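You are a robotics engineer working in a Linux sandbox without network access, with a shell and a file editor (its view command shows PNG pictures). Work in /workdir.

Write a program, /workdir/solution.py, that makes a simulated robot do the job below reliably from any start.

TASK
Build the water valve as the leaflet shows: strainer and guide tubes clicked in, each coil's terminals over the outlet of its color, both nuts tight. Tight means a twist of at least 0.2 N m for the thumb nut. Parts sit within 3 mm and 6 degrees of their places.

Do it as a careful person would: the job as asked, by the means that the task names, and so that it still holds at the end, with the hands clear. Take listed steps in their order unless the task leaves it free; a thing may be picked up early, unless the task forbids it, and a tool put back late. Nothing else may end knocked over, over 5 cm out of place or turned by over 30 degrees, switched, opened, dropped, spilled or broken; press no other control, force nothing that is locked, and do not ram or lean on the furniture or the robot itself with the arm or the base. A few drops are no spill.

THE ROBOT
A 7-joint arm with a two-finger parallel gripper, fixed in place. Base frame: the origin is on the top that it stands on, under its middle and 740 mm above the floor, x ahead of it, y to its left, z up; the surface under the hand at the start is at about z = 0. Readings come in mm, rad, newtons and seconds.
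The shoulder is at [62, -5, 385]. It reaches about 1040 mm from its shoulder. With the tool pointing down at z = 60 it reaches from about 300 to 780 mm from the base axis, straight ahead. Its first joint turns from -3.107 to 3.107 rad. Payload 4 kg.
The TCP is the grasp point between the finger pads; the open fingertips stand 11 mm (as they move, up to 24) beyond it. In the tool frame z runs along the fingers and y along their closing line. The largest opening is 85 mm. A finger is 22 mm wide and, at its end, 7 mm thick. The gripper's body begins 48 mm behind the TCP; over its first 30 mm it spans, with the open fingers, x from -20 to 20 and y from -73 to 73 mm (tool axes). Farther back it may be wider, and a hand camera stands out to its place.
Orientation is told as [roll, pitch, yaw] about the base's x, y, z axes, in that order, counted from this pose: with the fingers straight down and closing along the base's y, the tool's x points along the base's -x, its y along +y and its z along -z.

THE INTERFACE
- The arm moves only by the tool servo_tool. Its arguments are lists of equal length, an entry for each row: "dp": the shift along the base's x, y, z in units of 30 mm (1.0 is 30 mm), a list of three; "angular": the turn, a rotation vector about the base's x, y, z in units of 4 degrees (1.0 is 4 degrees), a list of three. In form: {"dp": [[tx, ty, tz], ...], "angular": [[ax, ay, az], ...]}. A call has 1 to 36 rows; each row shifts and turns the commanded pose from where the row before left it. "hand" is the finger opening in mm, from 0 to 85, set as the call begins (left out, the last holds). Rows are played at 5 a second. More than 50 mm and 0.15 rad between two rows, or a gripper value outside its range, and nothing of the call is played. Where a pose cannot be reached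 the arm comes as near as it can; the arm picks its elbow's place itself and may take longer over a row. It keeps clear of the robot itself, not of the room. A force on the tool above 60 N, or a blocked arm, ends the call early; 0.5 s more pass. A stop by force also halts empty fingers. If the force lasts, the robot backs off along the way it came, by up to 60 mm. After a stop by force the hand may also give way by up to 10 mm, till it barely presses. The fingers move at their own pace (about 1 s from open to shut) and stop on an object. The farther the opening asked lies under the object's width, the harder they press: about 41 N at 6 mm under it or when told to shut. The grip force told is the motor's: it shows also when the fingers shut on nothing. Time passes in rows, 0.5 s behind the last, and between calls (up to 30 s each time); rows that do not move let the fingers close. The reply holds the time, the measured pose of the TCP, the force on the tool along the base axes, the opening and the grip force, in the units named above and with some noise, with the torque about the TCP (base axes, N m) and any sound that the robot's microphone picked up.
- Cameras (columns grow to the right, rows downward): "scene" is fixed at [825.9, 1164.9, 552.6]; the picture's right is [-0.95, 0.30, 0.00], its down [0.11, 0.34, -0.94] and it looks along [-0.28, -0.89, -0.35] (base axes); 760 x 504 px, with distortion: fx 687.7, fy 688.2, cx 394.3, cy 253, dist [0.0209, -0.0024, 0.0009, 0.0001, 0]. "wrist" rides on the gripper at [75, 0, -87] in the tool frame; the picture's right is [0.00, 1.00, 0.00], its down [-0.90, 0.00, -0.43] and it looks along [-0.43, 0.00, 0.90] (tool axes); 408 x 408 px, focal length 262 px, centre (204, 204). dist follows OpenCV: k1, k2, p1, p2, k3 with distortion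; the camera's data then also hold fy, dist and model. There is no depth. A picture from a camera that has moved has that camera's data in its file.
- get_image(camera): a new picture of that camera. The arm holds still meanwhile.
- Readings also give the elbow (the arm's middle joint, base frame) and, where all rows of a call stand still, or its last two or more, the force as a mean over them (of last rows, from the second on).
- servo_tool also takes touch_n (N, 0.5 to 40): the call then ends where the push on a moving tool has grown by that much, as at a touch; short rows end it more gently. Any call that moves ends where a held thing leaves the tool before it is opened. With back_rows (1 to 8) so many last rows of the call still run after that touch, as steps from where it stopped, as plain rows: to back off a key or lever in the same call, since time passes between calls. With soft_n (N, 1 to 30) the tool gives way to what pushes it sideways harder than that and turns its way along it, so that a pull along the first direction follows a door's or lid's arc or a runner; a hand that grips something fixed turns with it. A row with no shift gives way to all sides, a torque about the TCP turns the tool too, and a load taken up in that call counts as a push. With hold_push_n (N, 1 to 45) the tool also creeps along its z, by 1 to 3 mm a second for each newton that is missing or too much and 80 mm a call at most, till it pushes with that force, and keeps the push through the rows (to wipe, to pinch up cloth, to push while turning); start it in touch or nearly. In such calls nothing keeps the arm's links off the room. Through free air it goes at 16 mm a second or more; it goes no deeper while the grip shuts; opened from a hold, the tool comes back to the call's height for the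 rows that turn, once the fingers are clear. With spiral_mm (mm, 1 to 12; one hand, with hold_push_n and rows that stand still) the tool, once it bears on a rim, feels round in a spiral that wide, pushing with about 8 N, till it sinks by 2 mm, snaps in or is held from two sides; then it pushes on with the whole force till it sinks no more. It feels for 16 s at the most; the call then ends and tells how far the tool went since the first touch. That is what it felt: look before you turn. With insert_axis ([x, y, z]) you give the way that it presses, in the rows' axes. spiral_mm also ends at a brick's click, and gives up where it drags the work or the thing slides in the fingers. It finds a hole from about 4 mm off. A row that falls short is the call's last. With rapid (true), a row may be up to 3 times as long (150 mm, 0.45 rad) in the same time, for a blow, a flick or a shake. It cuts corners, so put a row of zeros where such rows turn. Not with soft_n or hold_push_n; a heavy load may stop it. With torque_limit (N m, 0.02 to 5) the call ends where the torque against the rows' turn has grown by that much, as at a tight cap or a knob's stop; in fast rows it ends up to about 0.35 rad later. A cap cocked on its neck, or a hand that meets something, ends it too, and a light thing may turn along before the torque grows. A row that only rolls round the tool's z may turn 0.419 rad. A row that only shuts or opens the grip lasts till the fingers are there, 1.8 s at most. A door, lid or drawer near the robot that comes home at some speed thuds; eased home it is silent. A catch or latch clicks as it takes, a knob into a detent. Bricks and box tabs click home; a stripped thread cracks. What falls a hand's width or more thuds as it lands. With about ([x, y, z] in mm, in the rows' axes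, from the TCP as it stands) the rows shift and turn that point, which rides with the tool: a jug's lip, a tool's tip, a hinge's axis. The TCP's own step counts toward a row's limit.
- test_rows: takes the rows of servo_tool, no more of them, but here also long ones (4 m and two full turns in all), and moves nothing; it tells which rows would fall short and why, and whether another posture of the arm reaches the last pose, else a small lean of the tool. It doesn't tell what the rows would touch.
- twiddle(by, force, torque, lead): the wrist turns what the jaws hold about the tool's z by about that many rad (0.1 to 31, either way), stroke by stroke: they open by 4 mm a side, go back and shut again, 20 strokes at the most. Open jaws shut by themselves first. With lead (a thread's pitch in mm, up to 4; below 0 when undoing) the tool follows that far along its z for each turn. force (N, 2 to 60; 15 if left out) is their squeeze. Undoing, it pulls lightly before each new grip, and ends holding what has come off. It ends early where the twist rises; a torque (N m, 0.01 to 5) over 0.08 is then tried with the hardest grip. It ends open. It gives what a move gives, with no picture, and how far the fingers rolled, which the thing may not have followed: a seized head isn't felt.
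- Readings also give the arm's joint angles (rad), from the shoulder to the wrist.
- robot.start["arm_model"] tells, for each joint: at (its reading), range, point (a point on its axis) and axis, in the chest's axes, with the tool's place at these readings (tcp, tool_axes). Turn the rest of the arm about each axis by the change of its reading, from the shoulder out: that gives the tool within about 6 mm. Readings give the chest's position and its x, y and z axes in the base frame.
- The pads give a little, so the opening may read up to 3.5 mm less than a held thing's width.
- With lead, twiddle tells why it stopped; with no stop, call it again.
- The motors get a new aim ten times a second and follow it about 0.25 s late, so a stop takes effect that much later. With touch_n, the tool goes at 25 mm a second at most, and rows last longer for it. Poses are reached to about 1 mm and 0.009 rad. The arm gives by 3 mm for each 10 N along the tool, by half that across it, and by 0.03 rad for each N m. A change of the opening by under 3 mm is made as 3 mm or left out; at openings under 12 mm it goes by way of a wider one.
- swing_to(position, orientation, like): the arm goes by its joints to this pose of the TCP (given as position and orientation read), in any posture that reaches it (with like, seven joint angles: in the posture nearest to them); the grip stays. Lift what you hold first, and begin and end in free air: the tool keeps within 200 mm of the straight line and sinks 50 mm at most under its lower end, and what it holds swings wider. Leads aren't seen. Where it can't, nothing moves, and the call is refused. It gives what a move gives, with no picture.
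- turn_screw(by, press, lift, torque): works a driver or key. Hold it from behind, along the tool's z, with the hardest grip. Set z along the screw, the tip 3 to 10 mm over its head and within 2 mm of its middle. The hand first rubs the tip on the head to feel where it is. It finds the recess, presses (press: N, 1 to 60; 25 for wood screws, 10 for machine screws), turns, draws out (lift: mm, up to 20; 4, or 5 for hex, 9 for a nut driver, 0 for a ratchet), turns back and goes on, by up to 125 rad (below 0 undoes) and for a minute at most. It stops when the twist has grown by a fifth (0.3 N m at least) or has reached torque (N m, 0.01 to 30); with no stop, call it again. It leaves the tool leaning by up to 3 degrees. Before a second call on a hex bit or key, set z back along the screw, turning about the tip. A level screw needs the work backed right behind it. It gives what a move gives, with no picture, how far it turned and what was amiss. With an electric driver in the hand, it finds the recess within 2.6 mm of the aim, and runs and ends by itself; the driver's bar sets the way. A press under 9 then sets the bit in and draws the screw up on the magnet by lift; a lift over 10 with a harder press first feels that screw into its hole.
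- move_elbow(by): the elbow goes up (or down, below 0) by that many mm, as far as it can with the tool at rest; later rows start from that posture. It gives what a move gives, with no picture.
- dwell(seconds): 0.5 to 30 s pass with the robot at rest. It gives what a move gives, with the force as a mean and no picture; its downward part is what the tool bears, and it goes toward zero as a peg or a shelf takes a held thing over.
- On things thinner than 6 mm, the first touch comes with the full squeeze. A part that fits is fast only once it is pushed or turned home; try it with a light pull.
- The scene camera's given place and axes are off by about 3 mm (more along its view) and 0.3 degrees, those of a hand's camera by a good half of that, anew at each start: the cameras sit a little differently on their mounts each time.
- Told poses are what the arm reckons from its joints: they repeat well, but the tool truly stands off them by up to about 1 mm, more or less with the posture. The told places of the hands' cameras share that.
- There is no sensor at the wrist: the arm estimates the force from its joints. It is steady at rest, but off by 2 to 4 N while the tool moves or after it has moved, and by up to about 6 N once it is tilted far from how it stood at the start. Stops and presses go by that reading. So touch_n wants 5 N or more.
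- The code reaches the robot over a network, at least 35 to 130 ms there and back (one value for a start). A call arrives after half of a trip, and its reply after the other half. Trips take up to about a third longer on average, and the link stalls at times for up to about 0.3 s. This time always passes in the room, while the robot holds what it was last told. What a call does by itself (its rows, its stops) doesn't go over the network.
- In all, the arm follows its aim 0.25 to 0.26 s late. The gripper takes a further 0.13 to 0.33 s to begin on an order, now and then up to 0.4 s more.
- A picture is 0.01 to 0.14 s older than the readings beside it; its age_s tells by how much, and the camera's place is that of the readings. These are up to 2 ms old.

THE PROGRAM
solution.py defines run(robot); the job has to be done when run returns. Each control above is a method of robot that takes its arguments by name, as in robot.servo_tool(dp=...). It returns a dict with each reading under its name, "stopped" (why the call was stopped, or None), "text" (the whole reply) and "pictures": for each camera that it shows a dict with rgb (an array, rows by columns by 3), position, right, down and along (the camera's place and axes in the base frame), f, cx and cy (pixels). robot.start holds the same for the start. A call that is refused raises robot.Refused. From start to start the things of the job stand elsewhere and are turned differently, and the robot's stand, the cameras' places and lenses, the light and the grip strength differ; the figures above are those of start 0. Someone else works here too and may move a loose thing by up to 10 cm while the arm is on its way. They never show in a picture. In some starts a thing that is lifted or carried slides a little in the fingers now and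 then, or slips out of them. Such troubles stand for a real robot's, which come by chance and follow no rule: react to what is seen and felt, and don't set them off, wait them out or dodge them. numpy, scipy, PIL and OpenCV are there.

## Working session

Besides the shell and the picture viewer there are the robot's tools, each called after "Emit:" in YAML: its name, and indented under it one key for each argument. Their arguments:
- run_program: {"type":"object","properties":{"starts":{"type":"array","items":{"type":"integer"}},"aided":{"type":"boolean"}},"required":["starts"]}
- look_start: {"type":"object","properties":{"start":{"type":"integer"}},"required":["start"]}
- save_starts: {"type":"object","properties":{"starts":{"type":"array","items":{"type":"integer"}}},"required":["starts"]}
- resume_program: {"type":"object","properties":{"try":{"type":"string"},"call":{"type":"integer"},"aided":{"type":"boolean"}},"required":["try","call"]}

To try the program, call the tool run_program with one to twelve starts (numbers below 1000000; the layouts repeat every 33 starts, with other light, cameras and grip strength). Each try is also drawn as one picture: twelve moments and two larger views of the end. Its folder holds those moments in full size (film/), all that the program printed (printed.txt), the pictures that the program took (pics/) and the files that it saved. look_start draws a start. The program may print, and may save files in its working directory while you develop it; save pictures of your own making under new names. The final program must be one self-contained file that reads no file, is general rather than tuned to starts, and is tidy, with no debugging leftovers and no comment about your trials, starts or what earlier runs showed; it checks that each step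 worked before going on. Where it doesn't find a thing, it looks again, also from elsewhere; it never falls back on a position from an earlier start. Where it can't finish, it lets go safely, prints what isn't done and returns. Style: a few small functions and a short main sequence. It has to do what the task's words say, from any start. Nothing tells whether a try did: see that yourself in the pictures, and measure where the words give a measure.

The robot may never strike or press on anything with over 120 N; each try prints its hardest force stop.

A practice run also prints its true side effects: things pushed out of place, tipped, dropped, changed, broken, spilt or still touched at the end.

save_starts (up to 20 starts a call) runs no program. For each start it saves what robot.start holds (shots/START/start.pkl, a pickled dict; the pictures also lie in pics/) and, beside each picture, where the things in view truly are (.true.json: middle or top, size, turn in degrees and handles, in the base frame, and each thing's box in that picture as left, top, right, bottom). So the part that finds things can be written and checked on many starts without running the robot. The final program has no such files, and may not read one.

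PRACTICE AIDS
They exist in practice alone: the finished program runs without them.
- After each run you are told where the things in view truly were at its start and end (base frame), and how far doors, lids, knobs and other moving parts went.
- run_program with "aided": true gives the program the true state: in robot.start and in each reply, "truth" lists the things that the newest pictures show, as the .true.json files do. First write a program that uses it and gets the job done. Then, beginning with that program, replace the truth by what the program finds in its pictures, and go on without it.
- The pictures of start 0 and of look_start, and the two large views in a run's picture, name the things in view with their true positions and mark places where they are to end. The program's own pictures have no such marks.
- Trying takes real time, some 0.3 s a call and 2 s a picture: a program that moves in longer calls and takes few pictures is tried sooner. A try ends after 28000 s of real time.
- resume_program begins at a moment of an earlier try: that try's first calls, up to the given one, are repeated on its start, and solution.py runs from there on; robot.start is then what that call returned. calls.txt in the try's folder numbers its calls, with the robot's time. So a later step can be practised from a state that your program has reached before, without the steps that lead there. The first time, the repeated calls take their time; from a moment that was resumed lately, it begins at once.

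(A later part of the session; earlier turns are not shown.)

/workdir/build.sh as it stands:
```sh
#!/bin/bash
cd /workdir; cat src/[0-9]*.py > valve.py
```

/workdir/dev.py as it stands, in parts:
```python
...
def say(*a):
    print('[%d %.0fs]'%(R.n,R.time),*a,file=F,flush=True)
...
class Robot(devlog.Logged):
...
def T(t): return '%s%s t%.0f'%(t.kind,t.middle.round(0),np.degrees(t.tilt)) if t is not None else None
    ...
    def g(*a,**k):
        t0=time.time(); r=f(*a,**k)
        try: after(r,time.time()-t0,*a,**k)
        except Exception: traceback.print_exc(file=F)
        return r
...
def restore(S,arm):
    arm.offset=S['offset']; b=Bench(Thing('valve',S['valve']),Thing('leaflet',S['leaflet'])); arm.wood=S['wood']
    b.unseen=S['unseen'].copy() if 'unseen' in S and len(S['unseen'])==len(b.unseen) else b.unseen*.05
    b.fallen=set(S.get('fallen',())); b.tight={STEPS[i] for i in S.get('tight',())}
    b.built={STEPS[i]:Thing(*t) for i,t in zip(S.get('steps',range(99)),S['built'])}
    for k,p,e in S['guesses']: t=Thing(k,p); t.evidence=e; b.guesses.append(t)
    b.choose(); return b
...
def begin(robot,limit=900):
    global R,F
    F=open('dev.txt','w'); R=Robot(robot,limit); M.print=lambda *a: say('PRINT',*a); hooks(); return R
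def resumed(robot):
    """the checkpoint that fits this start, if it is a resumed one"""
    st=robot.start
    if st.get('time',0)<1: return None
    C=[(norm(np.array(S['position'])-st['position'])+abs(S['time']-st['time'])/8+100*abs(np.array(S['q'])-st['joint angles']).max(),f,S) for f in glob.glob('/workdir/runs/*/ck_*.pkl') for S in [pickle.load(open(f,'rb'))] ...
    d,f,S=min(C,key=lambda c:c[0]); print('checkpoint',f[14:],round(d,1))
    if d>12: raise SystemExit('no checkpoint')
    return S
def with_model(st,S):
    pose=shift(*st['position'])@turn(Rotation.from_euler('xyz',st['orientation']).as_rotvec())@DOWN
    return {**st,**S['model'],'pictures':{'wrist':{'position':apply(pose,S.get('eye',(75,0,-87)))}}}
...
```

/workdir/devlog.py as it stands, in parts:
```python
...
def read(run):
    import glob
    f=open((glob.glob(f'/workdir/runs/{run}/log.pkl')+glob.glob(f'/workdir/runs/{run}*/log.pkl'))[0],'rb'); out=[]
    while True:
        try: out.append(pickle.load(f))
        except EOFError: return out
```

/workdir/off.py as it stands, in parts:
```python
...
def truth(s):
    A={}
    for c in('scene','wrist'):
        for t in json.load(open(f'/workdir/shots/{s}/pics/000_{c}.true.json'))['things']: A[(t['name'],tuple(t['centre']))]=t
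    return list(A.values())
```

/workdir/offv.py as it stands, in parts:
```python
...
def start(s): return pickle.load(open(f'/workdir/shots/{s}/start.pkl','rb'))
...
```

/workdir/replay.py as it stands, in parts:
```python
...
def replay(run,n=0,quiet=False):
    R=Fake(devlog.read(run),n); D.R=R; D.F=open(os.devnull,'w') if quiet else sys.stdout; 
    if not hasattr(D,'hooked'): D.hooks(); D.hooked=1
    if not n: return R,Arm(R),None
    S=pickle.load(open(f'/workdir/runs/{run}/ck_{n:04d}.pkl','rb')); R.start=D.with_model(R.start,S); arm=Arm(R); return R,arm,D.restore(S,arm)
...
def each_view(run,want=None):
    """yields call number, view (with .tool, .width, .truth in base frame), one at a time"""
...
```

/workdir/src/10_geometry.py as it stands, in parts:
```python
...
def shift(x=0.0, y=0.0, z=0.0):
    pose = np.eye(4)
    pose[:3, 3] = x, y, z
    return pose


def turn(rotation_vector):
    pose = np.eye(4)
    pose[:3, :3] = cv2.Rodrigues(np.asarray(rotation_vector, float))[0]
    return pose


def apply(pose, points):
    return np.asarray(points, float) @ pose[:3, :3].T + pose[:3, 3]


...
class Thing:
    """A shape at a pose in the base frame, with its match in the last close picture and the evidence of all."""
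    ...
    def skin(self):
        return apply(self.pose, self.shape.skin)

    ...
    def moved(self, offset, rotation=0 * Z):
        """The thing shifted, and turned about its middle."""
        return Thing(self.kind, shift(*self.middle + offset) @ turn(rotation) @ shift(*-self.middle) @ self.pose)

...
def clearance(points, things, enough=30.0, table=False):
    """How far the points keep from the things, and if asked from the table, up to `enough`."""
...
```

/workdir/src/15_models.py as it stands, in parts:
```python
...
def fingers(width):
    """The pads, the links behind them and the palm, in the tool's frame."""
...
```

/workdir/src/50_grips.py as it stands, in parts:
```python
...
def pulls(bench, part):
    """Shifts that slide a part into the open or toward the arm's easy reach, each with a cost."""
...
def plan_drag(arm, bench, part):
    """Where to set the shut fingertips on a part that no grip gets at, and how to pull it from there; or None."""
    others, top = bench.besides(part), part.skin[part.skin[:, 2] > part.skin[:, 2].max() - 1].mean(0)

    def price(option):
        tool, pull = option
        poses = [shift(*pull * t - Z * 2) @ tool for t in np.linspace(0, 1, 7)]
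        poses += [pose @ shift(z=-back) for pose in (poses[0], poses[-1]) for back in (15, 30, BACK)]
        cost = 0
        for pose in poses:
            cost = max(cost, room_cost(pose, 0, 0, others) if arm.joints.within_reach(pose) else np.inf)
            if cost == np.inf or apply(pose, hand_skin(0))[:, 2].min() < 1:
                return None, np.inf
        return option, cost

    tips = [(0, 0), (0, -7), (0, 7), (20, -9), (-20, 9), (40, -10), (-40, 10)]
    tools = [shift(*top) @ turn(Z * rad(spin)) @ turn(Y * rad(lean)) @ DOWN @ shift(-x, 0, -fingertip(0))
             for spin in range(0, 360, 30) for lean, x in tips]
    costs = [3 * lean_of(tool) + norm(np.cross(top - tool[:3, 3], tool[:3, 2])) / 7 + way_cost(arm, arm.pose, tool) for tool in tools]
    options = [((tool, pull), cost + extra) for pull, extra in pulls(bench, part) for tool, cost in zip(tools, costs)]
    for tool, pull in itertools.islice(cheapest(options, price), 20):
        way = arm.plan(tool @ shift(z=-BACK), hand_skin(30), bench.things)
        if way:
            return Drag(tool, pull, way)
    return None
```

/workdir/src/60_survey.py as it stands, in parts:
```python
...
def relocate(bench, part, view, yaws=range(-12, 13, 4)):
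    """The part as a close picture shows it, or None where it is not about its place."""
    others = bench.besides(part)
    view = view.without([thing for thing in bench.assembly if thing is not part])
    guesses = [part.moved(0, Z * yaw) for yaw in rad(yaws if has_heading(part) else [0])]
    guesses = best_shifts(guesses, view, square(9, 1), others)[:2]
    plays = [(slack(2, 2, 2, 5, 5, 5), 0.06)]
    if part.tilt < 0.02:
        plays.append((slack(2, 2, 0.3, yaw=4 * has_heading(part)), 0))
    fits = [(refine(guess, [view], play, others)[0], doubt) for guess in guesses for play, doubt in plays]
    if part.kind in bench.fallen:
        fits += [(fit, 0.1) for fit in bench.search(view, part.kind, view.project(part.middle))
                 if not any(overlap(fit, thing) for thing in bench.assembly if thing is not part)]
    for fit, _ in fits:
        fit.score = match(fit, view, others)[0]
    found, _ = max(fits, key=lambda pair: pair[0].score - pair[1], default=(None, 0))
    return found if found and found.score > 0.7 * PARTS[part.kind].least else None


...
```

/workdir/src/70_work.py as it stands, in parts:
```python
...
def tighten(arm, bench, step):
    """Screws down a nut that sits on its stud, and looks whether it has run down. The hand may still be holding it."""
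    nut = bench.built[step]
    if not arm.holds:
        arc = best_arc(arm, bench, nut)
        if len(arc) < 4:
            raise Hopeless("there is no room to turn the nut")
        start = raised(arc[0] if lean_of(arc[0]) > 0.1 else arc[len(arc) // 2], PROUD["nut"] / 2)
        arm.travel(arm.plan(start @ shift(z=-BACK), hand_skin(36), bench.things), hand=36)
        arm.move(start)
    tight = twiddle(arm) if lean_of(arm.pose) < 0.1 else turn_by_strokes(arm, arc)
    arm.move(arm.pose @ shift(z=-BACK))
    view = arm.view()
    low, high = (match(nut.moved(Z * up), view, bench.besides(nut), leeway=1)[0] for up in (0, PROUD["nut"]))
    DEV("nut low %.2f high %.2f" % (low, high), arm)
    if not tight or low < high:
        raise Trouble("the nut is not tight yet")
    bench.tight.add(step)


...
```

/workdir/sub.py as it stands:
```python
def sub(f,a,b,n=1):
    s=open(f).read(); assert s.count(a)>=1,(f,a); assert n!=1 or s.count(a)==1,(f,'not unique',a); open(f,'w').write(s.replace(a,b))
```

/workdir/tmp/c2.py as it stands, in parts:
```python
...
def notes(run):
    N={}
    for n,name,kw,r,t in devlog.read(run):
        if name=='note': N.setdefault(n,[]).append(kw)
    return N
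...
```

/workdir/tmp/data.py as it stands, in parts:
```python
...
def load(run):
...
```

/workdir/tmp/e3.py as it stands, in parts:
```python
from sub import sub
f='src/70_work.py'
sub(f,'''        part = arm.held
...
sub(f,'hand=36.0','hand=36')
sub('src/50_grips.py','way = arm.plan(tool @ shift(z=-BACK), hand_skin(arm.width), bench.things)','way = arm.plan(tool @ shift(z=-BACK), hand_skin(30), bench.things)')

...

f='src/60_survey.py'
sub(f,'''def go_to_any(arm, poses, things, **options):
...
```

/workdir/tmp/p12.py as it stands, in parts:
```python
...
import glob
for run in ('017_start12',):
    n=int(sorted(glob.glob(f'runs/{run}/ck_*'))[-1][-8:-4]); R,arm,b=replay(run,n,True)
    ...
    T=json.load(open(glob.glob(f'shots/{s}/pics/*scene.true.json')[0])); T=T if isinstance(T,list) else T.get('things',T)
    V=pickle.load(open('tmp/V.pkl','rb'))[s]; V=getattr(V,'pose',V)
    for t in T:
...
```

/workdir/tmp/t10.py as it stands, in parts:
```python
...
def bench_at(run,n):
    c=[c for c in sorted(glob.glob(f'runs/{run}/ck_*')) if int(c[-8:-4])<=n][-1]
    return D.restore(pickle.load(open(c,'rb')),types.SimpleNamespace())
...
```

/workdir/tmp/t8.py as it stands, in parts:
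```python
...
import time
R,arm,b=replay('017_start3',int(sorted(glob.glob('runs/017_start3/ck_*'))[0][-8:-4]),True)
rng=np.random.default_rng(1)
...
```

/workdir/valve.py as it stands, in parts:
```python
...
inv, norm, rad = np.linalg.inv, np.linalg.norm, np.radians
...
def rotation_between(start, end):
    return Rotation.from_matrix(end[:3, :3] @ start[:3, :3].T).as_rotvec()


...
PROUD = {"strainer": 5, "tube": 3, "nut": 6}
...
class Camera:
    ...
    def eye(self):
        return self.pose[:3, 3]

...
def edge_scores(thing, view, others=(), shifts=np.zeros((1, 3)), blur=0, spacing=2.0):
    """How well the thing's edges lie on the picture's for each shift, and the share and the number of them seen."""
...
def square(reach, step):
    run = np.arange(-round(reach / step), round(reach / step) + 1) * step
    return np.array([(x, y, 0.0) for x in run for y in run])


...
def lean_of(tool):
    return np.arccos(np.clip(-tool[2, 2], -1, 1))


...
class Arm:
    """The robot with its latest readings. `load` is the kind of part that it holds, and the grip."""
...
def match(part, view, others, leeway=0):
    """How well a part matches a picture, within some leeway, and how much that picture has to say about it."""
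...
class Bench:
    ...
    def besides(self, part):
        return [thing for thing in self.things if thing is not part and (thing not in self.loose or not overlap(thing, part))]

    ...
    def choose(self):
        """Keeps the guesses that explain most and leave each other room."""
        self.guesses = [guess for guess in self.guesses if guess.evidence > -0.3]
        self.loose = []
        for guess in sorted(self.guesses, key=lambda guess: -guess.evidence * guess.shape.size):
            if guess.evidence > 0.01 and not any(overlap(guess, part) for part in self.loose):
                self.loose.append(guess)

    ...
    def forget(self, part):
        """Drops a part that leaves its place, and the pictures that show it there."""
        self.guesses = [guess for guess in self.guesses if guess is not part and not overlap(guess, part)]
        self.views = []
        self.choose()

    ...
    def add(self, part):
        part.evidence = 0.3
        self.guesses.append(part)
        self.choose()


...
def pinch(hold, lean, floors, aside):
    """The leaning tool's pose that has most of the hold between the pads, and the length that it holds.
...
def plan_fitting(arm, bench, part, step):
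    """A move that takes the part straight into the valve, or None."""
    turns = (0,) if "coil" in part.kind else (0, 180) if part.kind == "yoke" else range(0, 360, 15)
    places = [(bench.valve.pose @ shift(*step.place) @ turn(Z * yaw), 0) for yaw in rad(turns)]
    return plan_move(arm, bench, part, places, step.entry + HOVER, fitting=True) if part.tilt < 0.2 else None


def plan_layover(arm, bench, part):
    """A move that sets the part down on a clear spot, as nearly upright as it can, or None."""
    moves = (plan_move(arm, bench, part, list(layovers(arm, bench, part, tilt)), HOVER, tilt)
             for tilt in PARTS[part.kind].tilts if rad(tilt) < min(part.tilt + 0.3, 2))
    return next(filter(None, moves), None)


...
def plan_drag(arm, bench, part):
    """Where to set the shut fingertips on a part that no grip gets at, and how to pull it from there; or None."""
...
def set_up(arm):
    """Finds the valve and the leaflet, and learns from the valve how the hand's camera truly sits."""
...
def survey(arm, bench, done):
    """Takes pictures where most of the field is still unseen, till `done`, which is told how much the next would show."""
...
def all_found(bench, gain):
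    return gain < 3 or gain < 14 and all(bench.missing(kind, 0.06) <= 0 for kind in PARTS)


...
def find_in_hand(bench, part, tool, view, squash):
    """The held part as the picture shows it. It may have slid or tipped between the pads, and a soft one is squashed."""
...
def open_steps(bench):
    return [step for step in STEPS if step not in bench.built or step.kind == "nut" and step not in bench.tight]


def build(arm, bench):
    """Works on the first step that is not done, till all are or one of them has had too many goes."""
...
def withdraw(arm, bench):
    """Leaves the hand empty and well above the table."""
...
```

View /workdir/tmp/a.png

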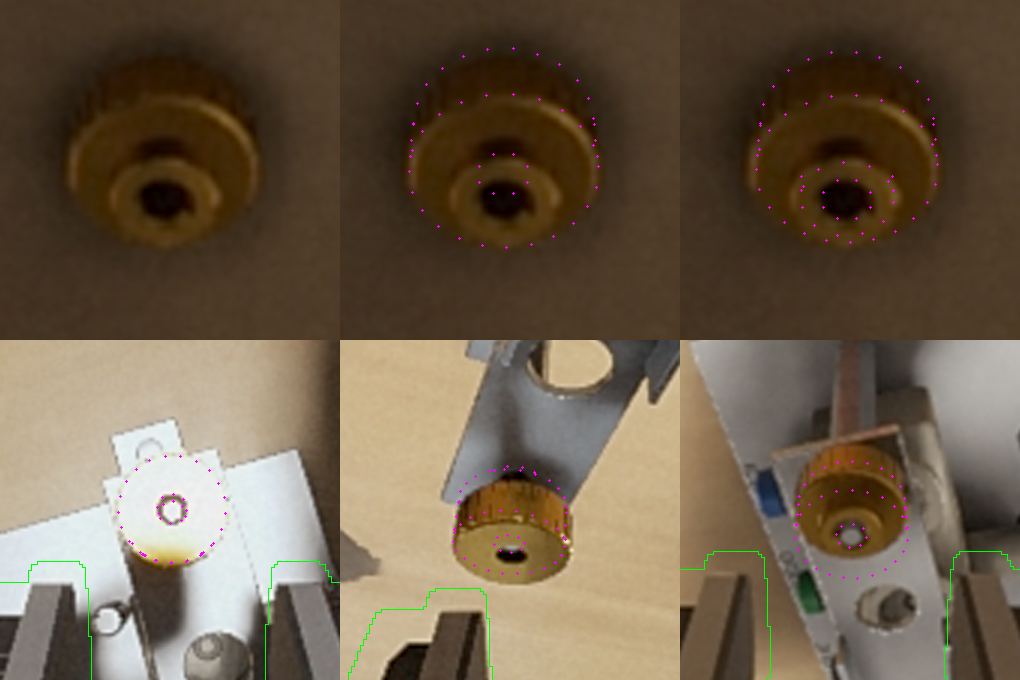

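```bash
cd /workdir && export PYTHONPATH=$PYTHONPATH:tmp && python - <<'EOF'
from sub import sub
sub('src/60_survey.py',"""    for fit, _ in fits:
        fit.score = match(fit, view, others)[0]
    found, _ = max(fits, key=lambda pair: pair[0].score - pair[1], default=(None, 0))
""","""    gains = {}
    for fit, doubt in fits:
        fit.score = match(fit, view, others)[0]
        gains[fit] = (fit.score - doubt - 0.2) * edge_scores(fit, view, others)[2]
    found = max(gains, key=gains.get, default=None)
""")
sub('src/60_survey.py',"[(fit, 0.1) for fit in bench.search","[(fit, 0.05) for fit in bench.search")
sub('src/70_work.py',"""    low, high = (match(nut.moved(Z * up), view, bench.besides(nut), leeway=1)[0] for up in (0, PROUD["nut"]))
""","""    low, high = (edge_scores(nut.moved(Z * up), view, bench.besides(nut), square(1, 0.5))[0].max() for up in (0, PROUD["nut"]))
""")
sub('src/70_work.py',"if not tight or low < high:","if not tight or high > low + 0.05:")
EOF
./build.sh; cat tmp/si.py; cat tmp/c2.py | head -20
```

```text
from replay import *
import glob,collections
out=collections.defaultdict(list)
for s in (0,3,7,12,15,19,24,30):
    run=f'017_start{s}'; L=devlog.read(run); byn={e[0]:e for e in L if e[1]!='note'}
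    for n,name,kw,r,t in L:
        if name=='servo_tool' and abs(kw.get('hand',0)-9.6)<.01: print('%d:%d w%.1f f%.1f>%.1f'%(s,n,r['width'],r['finger_force'],byn[n+1][3].get('finger_force',0)),end=' ')
        if name=='note' and kw['tag']=='show':
            kind,pose=kw['things'][0]; T=byn[n][3]['truth']; m=Thing(kind,pose).middle; tool=pose_of([byn[k][3] for k in range(n,0,-1) if 'position' in byn[k][3]][0])
            c=min((np.array(t['centre']) for t in T if kind.split()[-1] in t['name']),key=lambda c:norm(c-m))
            out[kind.split()[-1]].append((m-c)@tool[:3,:3])
print()
for k,v in out.items():
    v=np.array(v); v=v[norm(v,axis=1)<6]; print(k,len(v),'mean',v.mean(0),'sd',v.std(0),'max',abs(v).max(0))
from replay import *
def notes(run):
    N={}
    for n,name,kw,r,t in devlog.read(run):
        if name=='note': N.setdefault(n,[]).append(kw)
    return N
if __name__=='__main__':
    R,arm,b=replay('016_start0',36,True); V=views('016_start0'); N=notes('016_start0')
    p=Thing(*N[46][0]['things'][0]); v=V[46]
    print(match(p,v,[]),[(t.kind,t.middle.round(),round(t.evidence,2),round(match(p,v,[t])[0],2)) for t in b.things if match(p,v,[t])[0]<.5],[D.T(t) for t in b.loose])
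    print(edge_scores(p,v),paint_score(p,v,[]),v.pixel_size(p.middle))
    V=views('015_start0'); N=notes('015_start0')
    for n in (102,124,147):
        p=Thing(*N[n][0]['things'][0]); v=V[n]
        print(n,[(y,int(1000*edge_scores(p.moved(0,Z*rad(y)),v,(),square(.5,.25))[0].max())) for y in range(-9,10)])
        for s in (2,4,8): print('   ',s,np.degrees(rotation_between(p.pose,refine(p,[v],slack(.7,.5,.3,yaw=s),reaches=(6,4,3,2,1.5))[0].pose)))
```

```bash
cd /workdir && export PYTHONPATH=$PYTHONPATH:tmp && cat > tmp/si.py <<'EOF'
from replay import *
from t10 import bench_at
from c2 import notes
import collections,time
out=collections.defaultdict(list); rng=np.random.default_rng(0); dt=[]
for s in sys.argv[1:]:
    run=f'017_start{s}'; N={n:k for n,K in notes(run).items() for k in K if k['tag']=='show'}
    for n,v in each_view(run,set(N)):
        kind,pose=N[n]['things'][0]; b=bench_at(run,n); part=Thing(kind,pose)
        b.loose=[p for p in b.loose if p.kind!=kind]
        c=min((np.array(t['centre']) for t in v.truth if kind.split()[-1] in t['name']),key=lambda c:norm(c-part.middle))
        w=HOLDS[kind][0].width; t0=time.time()
        f=find_in_hand(b,part.moved(v.tool[:3,0]*rng.uniform(-2,2)),v.tool,v,min(1,(v.width+1)/w)); dt.append(time.time()-t0)
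        e=(f.middle-c)@v.tool[:3,:3]; e0=(part.middle-c)@v.tool[:3,:3]
        out[kind.split()[-1]].append(e)
        if kind[-4:]!='coil' and abs(e[:2]).max()>2: print(s,n,kind,'new',e.round(1),'old',e0.round(1))
for k,v in out.items():
    v=np.array(v); print(k,len(v),'mean',v.mean(0),'sd',v.std(0))
print(np.mean(dt))
EOF
(python tmp/si.py 0 3 7 12 > tmp/o1.txt 2>&1 &  python tmp/si.py 15 19 24 30 > tmp/o2.txt 2>&1; wait); cat tmp/o1.txt tmp/o2.txt
```

```text
0 85 diaphragm new [-2.1 -0.2  2.4] old [-0.3 -0.   0.4]
0 102 diaphragm new [-3.3  0.9  1.1] old [-1.4  1.   1. ]
3 162 tube new [-2.   0.2  1.3] old [-1.6  0.2  1.3]
3 199 tube new [-3.4  0.2  3.2] old [-2.1  0.   1.1]
7 181 plunger new [11.  -0.2  0. ] old [ 9.2 -0.2  0.1]
7 199 plunger new [11.2 -0.4 -0. ] old [ 9.5 -0.2  0. ]
7 332 tube new [ 2.1 -0.3  0.4] old [ 1.8 -0.3  0.4]
7 352 tube new [-5.1 -0.1  1.8] old [-4.8 -0.1  1.9]
12 58 diaphragm new [-3.2 -0.   0.5] old [-1.7 -0.3  0.4]
12 92 diaphragm new [-2.2  0.1  0.5] old [-0.8 -0.   0.4]
strainer 5 mean [ 0.58  0.06 -0.34] sd [0.4  0.65 0.53]
diaphragm 12 mean [-0.99 -0.04  0.55] sd [1.55 0.53 0.66]
plunger 12 mean [ 1.61 -0.13  0.34] sd [4.32 0.39 1.3 ]
tube 13 mean [-0.41 -0.19  0.76] sd [2.01 0.42 1.2 ]
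coil 8 mean [-0.72 -0.29  0.53] sd [1.11 3.76 0.56]
yoke 2 mean [-0.08  0.12 -0.52] sd [0.7  0.46 0.59]
nut 4 mean [ 0.6  -0.44 -0.21] sd [0.43 0.13 0.24]
0.1233195960521698
15 72 diaphragm new [-2.   0.6  0.5] old [-1.1  0.5  0.5]
15 327 tube new [-2.1 -0.5 -1.3] old [-2.6 -0.5 -1.3]
19 81 diaphragm new [-4.4  0.2  0.6] old [-2.6  0.2  0.5]
19 97 diaphragm new [-3.8 -0.1  0.3] old [-2.3 -0.1  0.3]
19 163 plunger new [-3.   0.1  3.2] old [-2.6  0.   3.3]
19 266 plunger new [11.   0.5 -0.3] old [ 9.   0.7 -0.3]
19 316 tube new [-2.  -0.3  1.7] old [-1.6 -0.3  1.7]
19 404 tube new [-4.1 -0.9  1.7] old [-4.2 -0.9  1.7]
24 110 plunger new [ 7.9 -0.5  0.3] old [ 8.4 -0.6  0.3]
24 221 plunger new [ 2.3 -0.3 -1.8] old [ 0.8 -0.5  0.2]
24 236 plunger new [ 9.9 -1.  -0.1] old [ 8.6 -1.  -0.1]
24 276 tube new [-3.2 -0.3  2.6] old [-1.8 -0.4  0.7]
30 57 diaphragm new [-2.5 -0.1  0. ] old [-2.1 -0.1  0.1]
30 61 diaphragm new [-4.6 -0.2  4.2] old [-3.4 -0.   4.1]
strainer 4 mean [-0.55 -0.04  0.  ] sd [0.87 0.34 0.32]
diaphragm 13 mean [-2.1  -0.06  0.49] sd [1.34 0.39 1.43]
plunger 19 mean [ 1.24 -0.1   0.23] sd [3.85 0.41 1.12]
tube 18 mean [-0.7   0.05  0.36] sd [1.51 0.44 1.56]
coil 7 mean [-1.18  2.62  0.29] sd [1.66 1.38 0.83]
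yoke 1 mean [-0.17  0.08 -0.41] sd [0. 0. 0.]
nut 2 mean [ 0.25  0.88 -0.11] sd [0.46 0.09 0.36]
0.11020415276288986
```

```bash
cd /workdir && export PYTHONPATH=$PYTHONPATH:tmp && python - <<'EOF'
from sub import sub
sub('tmp/si.py',"part.moved(v.tool[:3,0]*rng.uniform(-2,2))","part.moved((c-part.middle)*('coil' not in kind)+v.tool[:3,0]*rng.uniform(-1,1))")
EOF
(python tmp/si.py 0 3 7 12 > tmp/o1.txt 2>&1 &  python tmp/si.py 15 19 24 30 > tmp/o2.txt 2>&1; wait); cat tmp/o1.txt tmp/o2.txt
```

```text
strainer 5 mean [ 0.02  0.01 -0.04] sd [0.33 0.34 0.06]
diaphragm 12 mean [-0.2  -0.02  0.18] sd [0.59 0.13 0.56]
plunger 12 mean [-0.07 -0.06 -0.01] sd [0.4  0.25 0.02]
tube 13 mean [ 0.18 -0.05 -0.28] sd [0.66 0.23 0.71]
coil 8 mean [-0.76 -0.29  0.52] sd [1.12 3.76 0.56]
yoke 2 mean [-0.08  0.11 -0.46] sd [0.67 0.44 0.48]
nut 4 mean [ 0.35 -0.29 -0.  ] sd [0.35 0.02 0.02]
0.1268064890589033
15 327 tube new [-3.  -0.   0.1] old [-2.6 -0.5 -1.3]
24 260 tube new [-2.5  0.2  1.9] old [ 0.6  0.8 -3.1]
strainer 4 mean [-0.24 -0.11 -0.5 ] sd [0.41 0.23 0.85]
diaphragm 13 mean [-0.54 -0.01  0.17] sd [0.39 0.14 0.53]
plunger 19 mean [-0.15 -0.01 -0.  ] sd [0.54 0.12 0.04]
tube 18 mean [-0.52  0.05  0.25] sd [1.   0.15 1.08]
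coil 7 mean [-1.18  2.62  0.29] sd [1.63 1.39 0.83]
yoke 1 mean [-0.15  0.08 -0.32] sd [0. 0. 0.]
nut 2 mean [-0.07  0.59 -0.02] sd [0.26 0.07 0.02]
0.1127423383295536
```

```bash
cd /workdir && export PYTHONPATH=$PYTHONPATH:tmp && cat > tmp/t11.py <<'EOF'
from replay import *
import time
ck=sorted(glob.glob('runs/017_start12/ck_*'))[-1]
R,arm,b=replay('017_start12',int(ck[-8:-4]),True)
print(len(b.built))
for part in [p for p in b.loose if p.kind=='plunger']:
    print(D.T(part),apply(inv(b.valve.pose),part.middle).round(1),part.evidence)
part=min([p for p in b.loose if p.kind=='plunger'],key=lambda p:norm(p.middle-b.valve.middle))
for k in range(3):
    t=time.time(); m=plan_fitting(arm,b,part,STEPS[4]); print('fit',m and (np.degrees(lean_of(part.pose@m.grip.take)),m.grip.opening),time.time()-t)
    if m: break
    t=time.time(); m=plan_layover(arm,b,part); print('lay',m and (np.degrees(lean_of(part.pose@m.grip.take)),m.grip.opening,m.grip.tool[:3,3]),time.time()-t)
    if m: break
    t=time.time(); d=plan_drag(arm,b,part); print('drag',d and (d.pull@b.valve.pose[:3,:3],np.degrees(lean_of(d.tool)),inv(b.valve.pose)@d.tool),time.time()-t)
    if not d: break
    b.forget(part); part=part.moved(d.pull); b.add(part); print(apply(inv(b.valve.pose),part.middle))
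EOF
python tmp/t11.py; grep -n "plunger" runs/017_start12/dev.txt | cut -c1-160 | head -12
```

```text
4
plunger[282. 325.  20.] t0 [-75.8 -12.6  20. ] 0.6
plunger[499. 573.  17.] t0 [-322.9  205.3   17. ] 0.2411881795917943
plunger[151. 612.  17.] t0 [-362.8 -143.    17. ] 0.18550133080943015
plunger[317. 448.  22.] t0 [-198.5   22.6   21.5] 0.06804563952283824
plunger[269. 272.   8.] t90 [-22.3 -25.5   7.8] 0.03919366948481042
plunger[252. 333.   8.] t90 [-84.1 -42.4   7.8] 0.02642635398440861
plunger[269. 225.   8.] t90 [ 24.7 -25.4   7.8] 0.019514069602287763
fit None 0.0003211498260498047
lay None 5.683782577514648
drag None 0.039495229721069336
2:[27 103s] found ['holder[334. 520.   8.] t0 e0.24', 'yoke[507. -42.   7.] t0 e0.16', 'blue coil[347.  -3.  14.] t0 e0.40', 'tube[404. 246.  13.] t103 e0.41', 
38:[98 202s] === STEP plunger (-46.0, 0, 37)
39:[98 202s] plan plunger[282. 325.  20.] t0 fit 13s None
40:[98 202s] plan plunger[282. 325.  20.] t0 tilt0 65s None
41:[98 202s] PRINT there is no way to take the plunger
42:[98 202s] plan plunger[282. 325.  20.] t0 fit 13s None
43:[98 202s] plan plunger[282. 325.  20.] t0 tilt0 61s None
44:[98 202s] PRINT there is no way to take the plunger
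45:[98 202s] plan plunger[282. 325.  20.] t0 fit 14s None
46:[98 202s] plan plunger[282. 325.  20.] t0 tilt0 63s None
47:[98 202s] PRINT there is no way to take the plunger
48:[98 202s] plan plunger[282. 325.  20.] t0 fit 14s None
```

```bash
cd /workdir && export PYTHONPATH=$PYTHONPATH:tmp && python - <<'EOF'
from sub import sub
sub('tmp/t11.py',"print(len(b.built))","b.guesses=[g for g in b.guesses if g.evidence>.1]; b.choose()")
EOF
python tmp/t11.py
```

```text
plunger[282. 325.  20.] t0 [-75.8 -12.6  20. ] 0.6
plunger[499. 573.  17.] t0 [-322.9  205.3   17. ] 0.2411881795917943
plunger[151. 612.  17.] t0 [-362.8 -143.    17. ] 0.18550133080943015
fit None 9.263748407363892
lay None 41.58878564834595
drag None 11.698438167572021
```

```bash
cd /workdir && export PYTHONPATH=$PYTHONPATH:tmp && cat > tmp/t12.py <<'EOF'
from replay import *
import time
ck=sorted(glob.glob('runs/017_start12/ck_*'))[-1]
R,arm,b=replay('017_start12',int(ck[-8:-4]),True)
part=min([p for p in b.loose if p.kind=='plunger' and p.evidence>.3],key=lambda p:norm(p.middle-b.valve.middle))
part.pose=b.valve.pose@shift(-75.8,-12.6,3)
others=b.assembly; res=[]
for above in (24,26.5,28):
  hold=Hold(9.5,0,32,above)
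  for lean in range(-60,61,10):
    for aside in (0,-4,4,-8,8):
      tool,held=pinch(hold,rad(lean),((0,0,1,0),),aside)
      if held<2: continue
      for spin in range(0,180,10):
        t=part.pose@turn(Z*rad(spin))@tool
        r=[clearance(apply(t,np.vstack([fingers(round(9.5+e)).skin,fingers(10).skin[:300]])),others,9) for e in (4,8)]
        res.append((round(r[0],1),round(r[1],1),above,lean,aside,spin,round(held,1),tool[:3,3].round(1)))
res.sort(key=lambda r:-r[0]-r[1])
for r in res[:25]: print(*r)
for s in (12,29):
  for t in off.truth(s):
    if 'plunger' in t['name']: print(s,apply(inv(pickle.load(open('tmp/V.pkl','rb'))[s]),t['centre']).round(1),t['tilt'])
EOF
python tmp/t12.py
```

```text
1.0 -1.0 28 0 -8 120 2.2 [-8.   0.  52.2]
0.6 -1.0 26.5 0 -4 120 4.2 [-4.   0.  51.2]
0.6 -1.0 26.5 0 -8 120 4.2 [-6.   0.  51.2]
0.6 -1.0 28 0 -4 120 3.2 [-4.   0.  52.2]
0.4 -1.0 26.5 10 -8 120 3.1 [-4.   0.  52.2]
0.3 -1.0 26.5 0 0 120 4.2 [ 0.   0.  51.2]
0.3 -1.0 28 0 0 120 3.2 [ 0.   0.  52.2]
-0.1 -0.7 28 0 -8 110 2.2 [-8.   0.  52.2]
0.1 -1.0 26.5 -10 0 120 2.2 [-3.7  0.  52.9]
0.3 -1.3 24 -20 -4 100 2.4 [-11.    0.   50.5]
-0.1 -1.0 24 -20 -4 110 2.4 [-11.    0.   50.5]
0.3 -1.6 24 -10 -4 100 4.3 [-7.3  0.  50.2]
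-0.4 -0.9 24 -10 -4 110 4.3 [-7.3  0.  50.2]
-0.3 -1.0 24 -10 -8 80 4.3 [-9.2  0.  49.9]
-0.5 -1.0 24 -20 -4 90 2.4 [-11.    0.   50.5]
-0.7 -0.8 24 -10 -8 110 4.3 [-9.2  0.  49.9]
-0.1 -1.5 24 -10 -8 100 4.3 [-9.2  0.  49.9]
-0.6 -1.0 28 0 -8 100 2.2 [-8.   0.  52.2]
0.1 -1.8 24 -10 -8 90 4.3 [-9.2  0.  49.9]
-0.7 -1.0 26.5 10 -4 120 3.3 [-0.4  0.  52.6]
-1.3 -0.7 26.5 0 -4 110 4.2 [-4.   0.  51.2]
-1.3 -0.7 28 0 -4 110 3.2 [-4.   0.  52.2]
-1.1 -1.0 26.5 -50 8 120 2.3 [-12.6   0.   51. ]
-1.1 -1.1 26.5 -30 8 120 3.1 [-5.2  0.  52.9]
-0.1 -2.1 28 0 -8 130 2.2 [-8.   0.  52.2]
12 [-367.2 -150.1   17. ] 0
12 [-80.6 -18.2  20. ] 0
12 [-327.3  197.1   17. ] 0
29 [-68.9  18.3  20. ] 0
29 [-405.7   60.7   17. ] 0
29 [-447.3   47.1   17. ] 0
```

```bash
cd /workdir && export PYTHONPATH=$PYTHONPATH:tmp && python - <<'EOF'
from sub import sub
sub('src/50_grips.py',"""    tips = [(0, 0), (0, -7), (0, 7), (20, -9), (-20, 9), (40, -10), (-40, 10)]
""","""    tips = [(0, 0), (0, -7), (0, 7), (10, 8), (-10, -8), (20, -9), (-20, 9), (40, -10), (-40, 10)]
""")
EOF
./build.sh; cat > tmp/t12.py <<'EOF'
from replay import *
import time
ck=sorted(glob.glob('runs/017_start12/ck_*'))[-1]
R,arm,b=replay('017_start12',int(ck[-8:-4]),True)
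b.guesses=[g for g in b.guesses if g.evidence>.1]; b.choose()
part=min([p for p in b.loose if p.kind=='plunger' and p.evidence>.3],key=lambda p:norm(p.middle-b.valve.middle))
for xy in ((-75.8,-12.6),(-75,15),(-75,-11),(76,12),(-30,27),(20,30)):
    part.pose=b.valve.pose@shift(*xy,3); t=time.time()
    d=plan_drag(arm,b,part); T=d and inv(b.valve.pose)@d.tool
    print(xy,len(list(pulls(b,part))),'drag',d and (d.pull@b.valve.pose[:3,:3],T[:3,3],T[:3,2],T[:3,1]),time.time()-t)
EOF
python tmp/t12.py
```

```text
(-75.8, -12.6) 30 drag (array([-34.69, -19.91,   0.  ]), array([-69.81, -23.03,  59.13]), array([-0.09,  0.15, -0.98]), array([0.87, 0.5 , 0.  ])) 11.876686573028564
(-75, 15) 33 drag (array([ 0.1, 40. ,  0. ]), array([-74.97,  27.03,  59.13]), array([-0.  , -0.17, -0.98]), array([ 1., -0.,  0.])) 12.71890926361084
(-75, -11) 27 drag (array([-34.69, -19.91,   0.  ]), array([-69.01, -21.43,  59.13]), array([-0.09,  0.15, -0.98]), array([0.87, 0.5 , 0.  ])) 11.842049837112427
(76, 12) 30 drag (array([ 0.1, 40. ,  0. ]), array([70.01, 22.43, 59.13]), array([ 0.09, -0.15, -0.98]), array([0.87, 0.5 , 0.  ])) 12.53573989868164
(-30, 27) 26 drag (array([-19.91,  34.69,   0.  ]), array([-29.98,  34.  ,  60.88]), array([ 0.,  0., -1.]), array([ 1., -0.,  0.])) 7.576910018920898
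(20, 30) 22 drag (array([28.36, 28.21,  0.  ]), array([27.  , 29.98, 60.88]), array([ 0.,  0., -1.]), array([0., 1., 0.])) 10.26908802986145
```

```bash
cd /workdir && export PYTHONPATH=$PYTHONPATH:tmp && cat > solution.py <<'EOF'
import sys; sys.path.insert(0,'/workdir')
import dev as D, valve as M, traceback, json
from valve import *
CHANCE=0
def run(robot):
    S=D.resumed(robot); robot=D.begin(robot,1500)
    if S: robot.start=D.with_model(robot.start,S)
    if CHANCE: D.rng=np.random.default_rng(int(robot.start['position'][0]*10)); D.drops={}; D.chance=CHANCE
    arm=Arm(robot); bench=None
    try:
        try:
            if S: bench=D.restore(S,arm)
            else:
                bench=M.set_up(arm); D.say('offset',arm.offset[:3,3],np.degrees(rotation_between(np.eye(4),arm.offset)).round(2))
                M.survey(arm,bench,lambda gain:all_found(bench,gain))
                D.say('found',[D.T(t)+' e%.2f'%t.evidence for t in bench.loose])
            M.build(arm,bench)
        except (Trouble,Hopeless) as e: print(repr(e)); D.say('END',repr(e))
        M.withdraw(arm,bench); print('left',len(open_steps(bench))); D.say('DONE')
    except Exception as e:
        print(repr(e)); traceback.print_exc(file=D.F)
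EOF
python -m pyflakes valve.py 2>&1 | head; python -m pylint --version 2>&1 | head -1; cat devlog.py; cat > tmp/undef.py <<'EOF'
import ast,builtins,symtable,sys
src=open(sys.argv[1]).read(); top=symtable.symtable(src,'x','exec')
G={s.get_name() for s in top.get_symbols() if s.is_assigned() or s.is_imported() or s.is_namespace()}; used=set()
def walk(t):
    for s in t.get_symbols():
        if s.is_global() and s.is_referenced():
            used.add(s.get_name())
            if s.get_name() not in G and not hasattr(builtins,s.get_name()): print('undefined',s.get_name(),'in',t.get_name())
        if t.get_type()=='function' and s.is_local() and not s.is_referenced() and s.get_name() not in('_','self') and not any(c.lookup(s.get_name()).is_free() for c in t.get_children() if s.get_name() in c.get_identifiers()): print('unused local',s.get_name(),'in',t.get_name())
    for c in t.get_children(): walk(c)
walk(top); print('unused globals',G-used)
attrs={n.attr for n in ast.walk(ast.parse(src)) if isinstance(n,ast.Attribute)}
for c in ast.parse(src).body:
    if isinstance(c,ast.ClassDef):
        for f in c.body:
            if isinstance(f,ast.FunctionDef) and f.name not in attrs and f.name[:2]!='__': print('unused method',c.name,f.name)
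EOF
python tmp/undef.py valve.py; cat > tmp/t13.py <<'EOF'
from replay import *
R,arm,_=replay('017_start3',0)
try:
    b=M.set_up(arm); print('ok',arm.offset,len(b.loose))
    M.survey(arm,b,lambda gain:all_found(b,gain))
except End as e: print('END',e)
except Trouble as e: print('TR',e)
EOF
python tmp/t13.py
```

```text
python3.13: No module named pyflakes
python3.13: No module named pylint
"""dev wrapper: logs all calls and replies to log.pkl in the run folder"""
import pickle, time
class Logged:
    def __init__(s,robot,limit=1500):
        s._r=robot; s.start=robot.start; s.Refused=robot.Refused; s._f=open('log.pkl','wb'); s.n=0; s._limit=limit; s._t0=time.time()
        s._put('start',{},robot.start)
    def _put(s,name,kw,r):
        r=dict(r); r['pictures']={c:{k:v for k,v in p.items()} for c,p in r.get('pictures',{}).items()}
        pickle.dump((s.n,name,kw,r,time.time()-s._t0),s._f); s._f.flush()
    def note(s,tag,**data):
        pickle.dump((s.n,'note',dict(tag=tag,**data),{},time.time()-s._t0),s._f); s._f.flush()
    def __getattr__(s,name):
        def call(**kw):
            if s.n>=s._limit: raise SystemExit('dev call limit')
            r=getattr(s._r,name)(**kw); s.n+=1; s._put(name,kw,r); return r
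        return call
def read(run):
    import glob
    f=open((glob.glob(f'/workdir/runs/{run}/log.pkl')+glob.glob(f'/workdir/runs/{run}*/log.pkl'))[0],'rb'); out=[]
    while True:
        try: out.append(pickle.load(f))
        except EOFError: return out
unused local rims in edges
unused local .0 in genexpr
unused local eye in edges
unused local step in surface
unused local runs in surface
unused local axis in surface
unused local grain in __init__
unused local .0 in genexpr
unused local both in hides
unused local step in outline
unused local .0 in genexpr
unused local .0 in genexpr
unused local .0 in genexpr
unused local .0 in genexpr
unused local .0 in genexpr
unused local .0 in genexpr
unused local .0 in genexpr
unused local .0 in genexpr
unused local .0 in genexpr
unused local .0 in genexpr
unused local .0 in genexpr
unused local view in clearest
unused local play in clearest
unused local valve in find_beside
unused local kind in find_beside
unused local place in find_beside
unused local .0 in genexpr
unused local .0 in genexpr
unused local part in besides
unused local yaws in search
unused local .0 in genexpr
unused local .0 in genexpr
unused local .0 in genexpr
unused local scores in take_in
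unused local .0 in genexpr
unused local part in try_seats
unused local part in forget
unused local skin in pinch
unused local .0 in genexpr
unused local holds in grips
unused local .0 in genexpr
unused local .0 in genexpr
unused local start in roomy
unused local .0 in genexpr
unused local .0 in genexpr
unused local .0 in genexpr
unused local .0 in genexpr
unused local .0 in genexpr
unused local .0 in genexpr
unused local .0 in genexpr
unused local top in plan_drag
unused local tips in plan_drag
unused local costs in plan_drag
unused local tool in price
unused local pull in price
unused local .0 in genexpr
unused local point in wide_views
unused local over in set_up
unused local spin in set_up
unused local camera in survey
unused local .0 in genexpr
unused local point in look_down
unused local point in side_views
unused local spin in side_views
unused local .0 in genexpr
undefined DEV in seat
unused local bench in uncovered
unused local .0 in genexpr
unused local tool in best_arc
unused local stroke in turn_by_strokes
undefined DEV in turn_by_strokes
undefined DEV in tighten
unused local .0 in genexpr
unused local bench in open_steps
undefined DEV in build
unused local .0 in genexpr
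unused globals {'run', 'coil_shape'}
ok [[ 1.    0.   -0.    0.  ]
 [-0.    1.   -0.01  0.06]
 [ 0.    0.01  1.   -0.54]
 [ 0.    0.    0.    1.  ]] 8
[27 94s] surveyed 15s missing {} []
```

```bash
cd /workdir && cp valve.py old/valve_018.py
```

```text
(no output)
```

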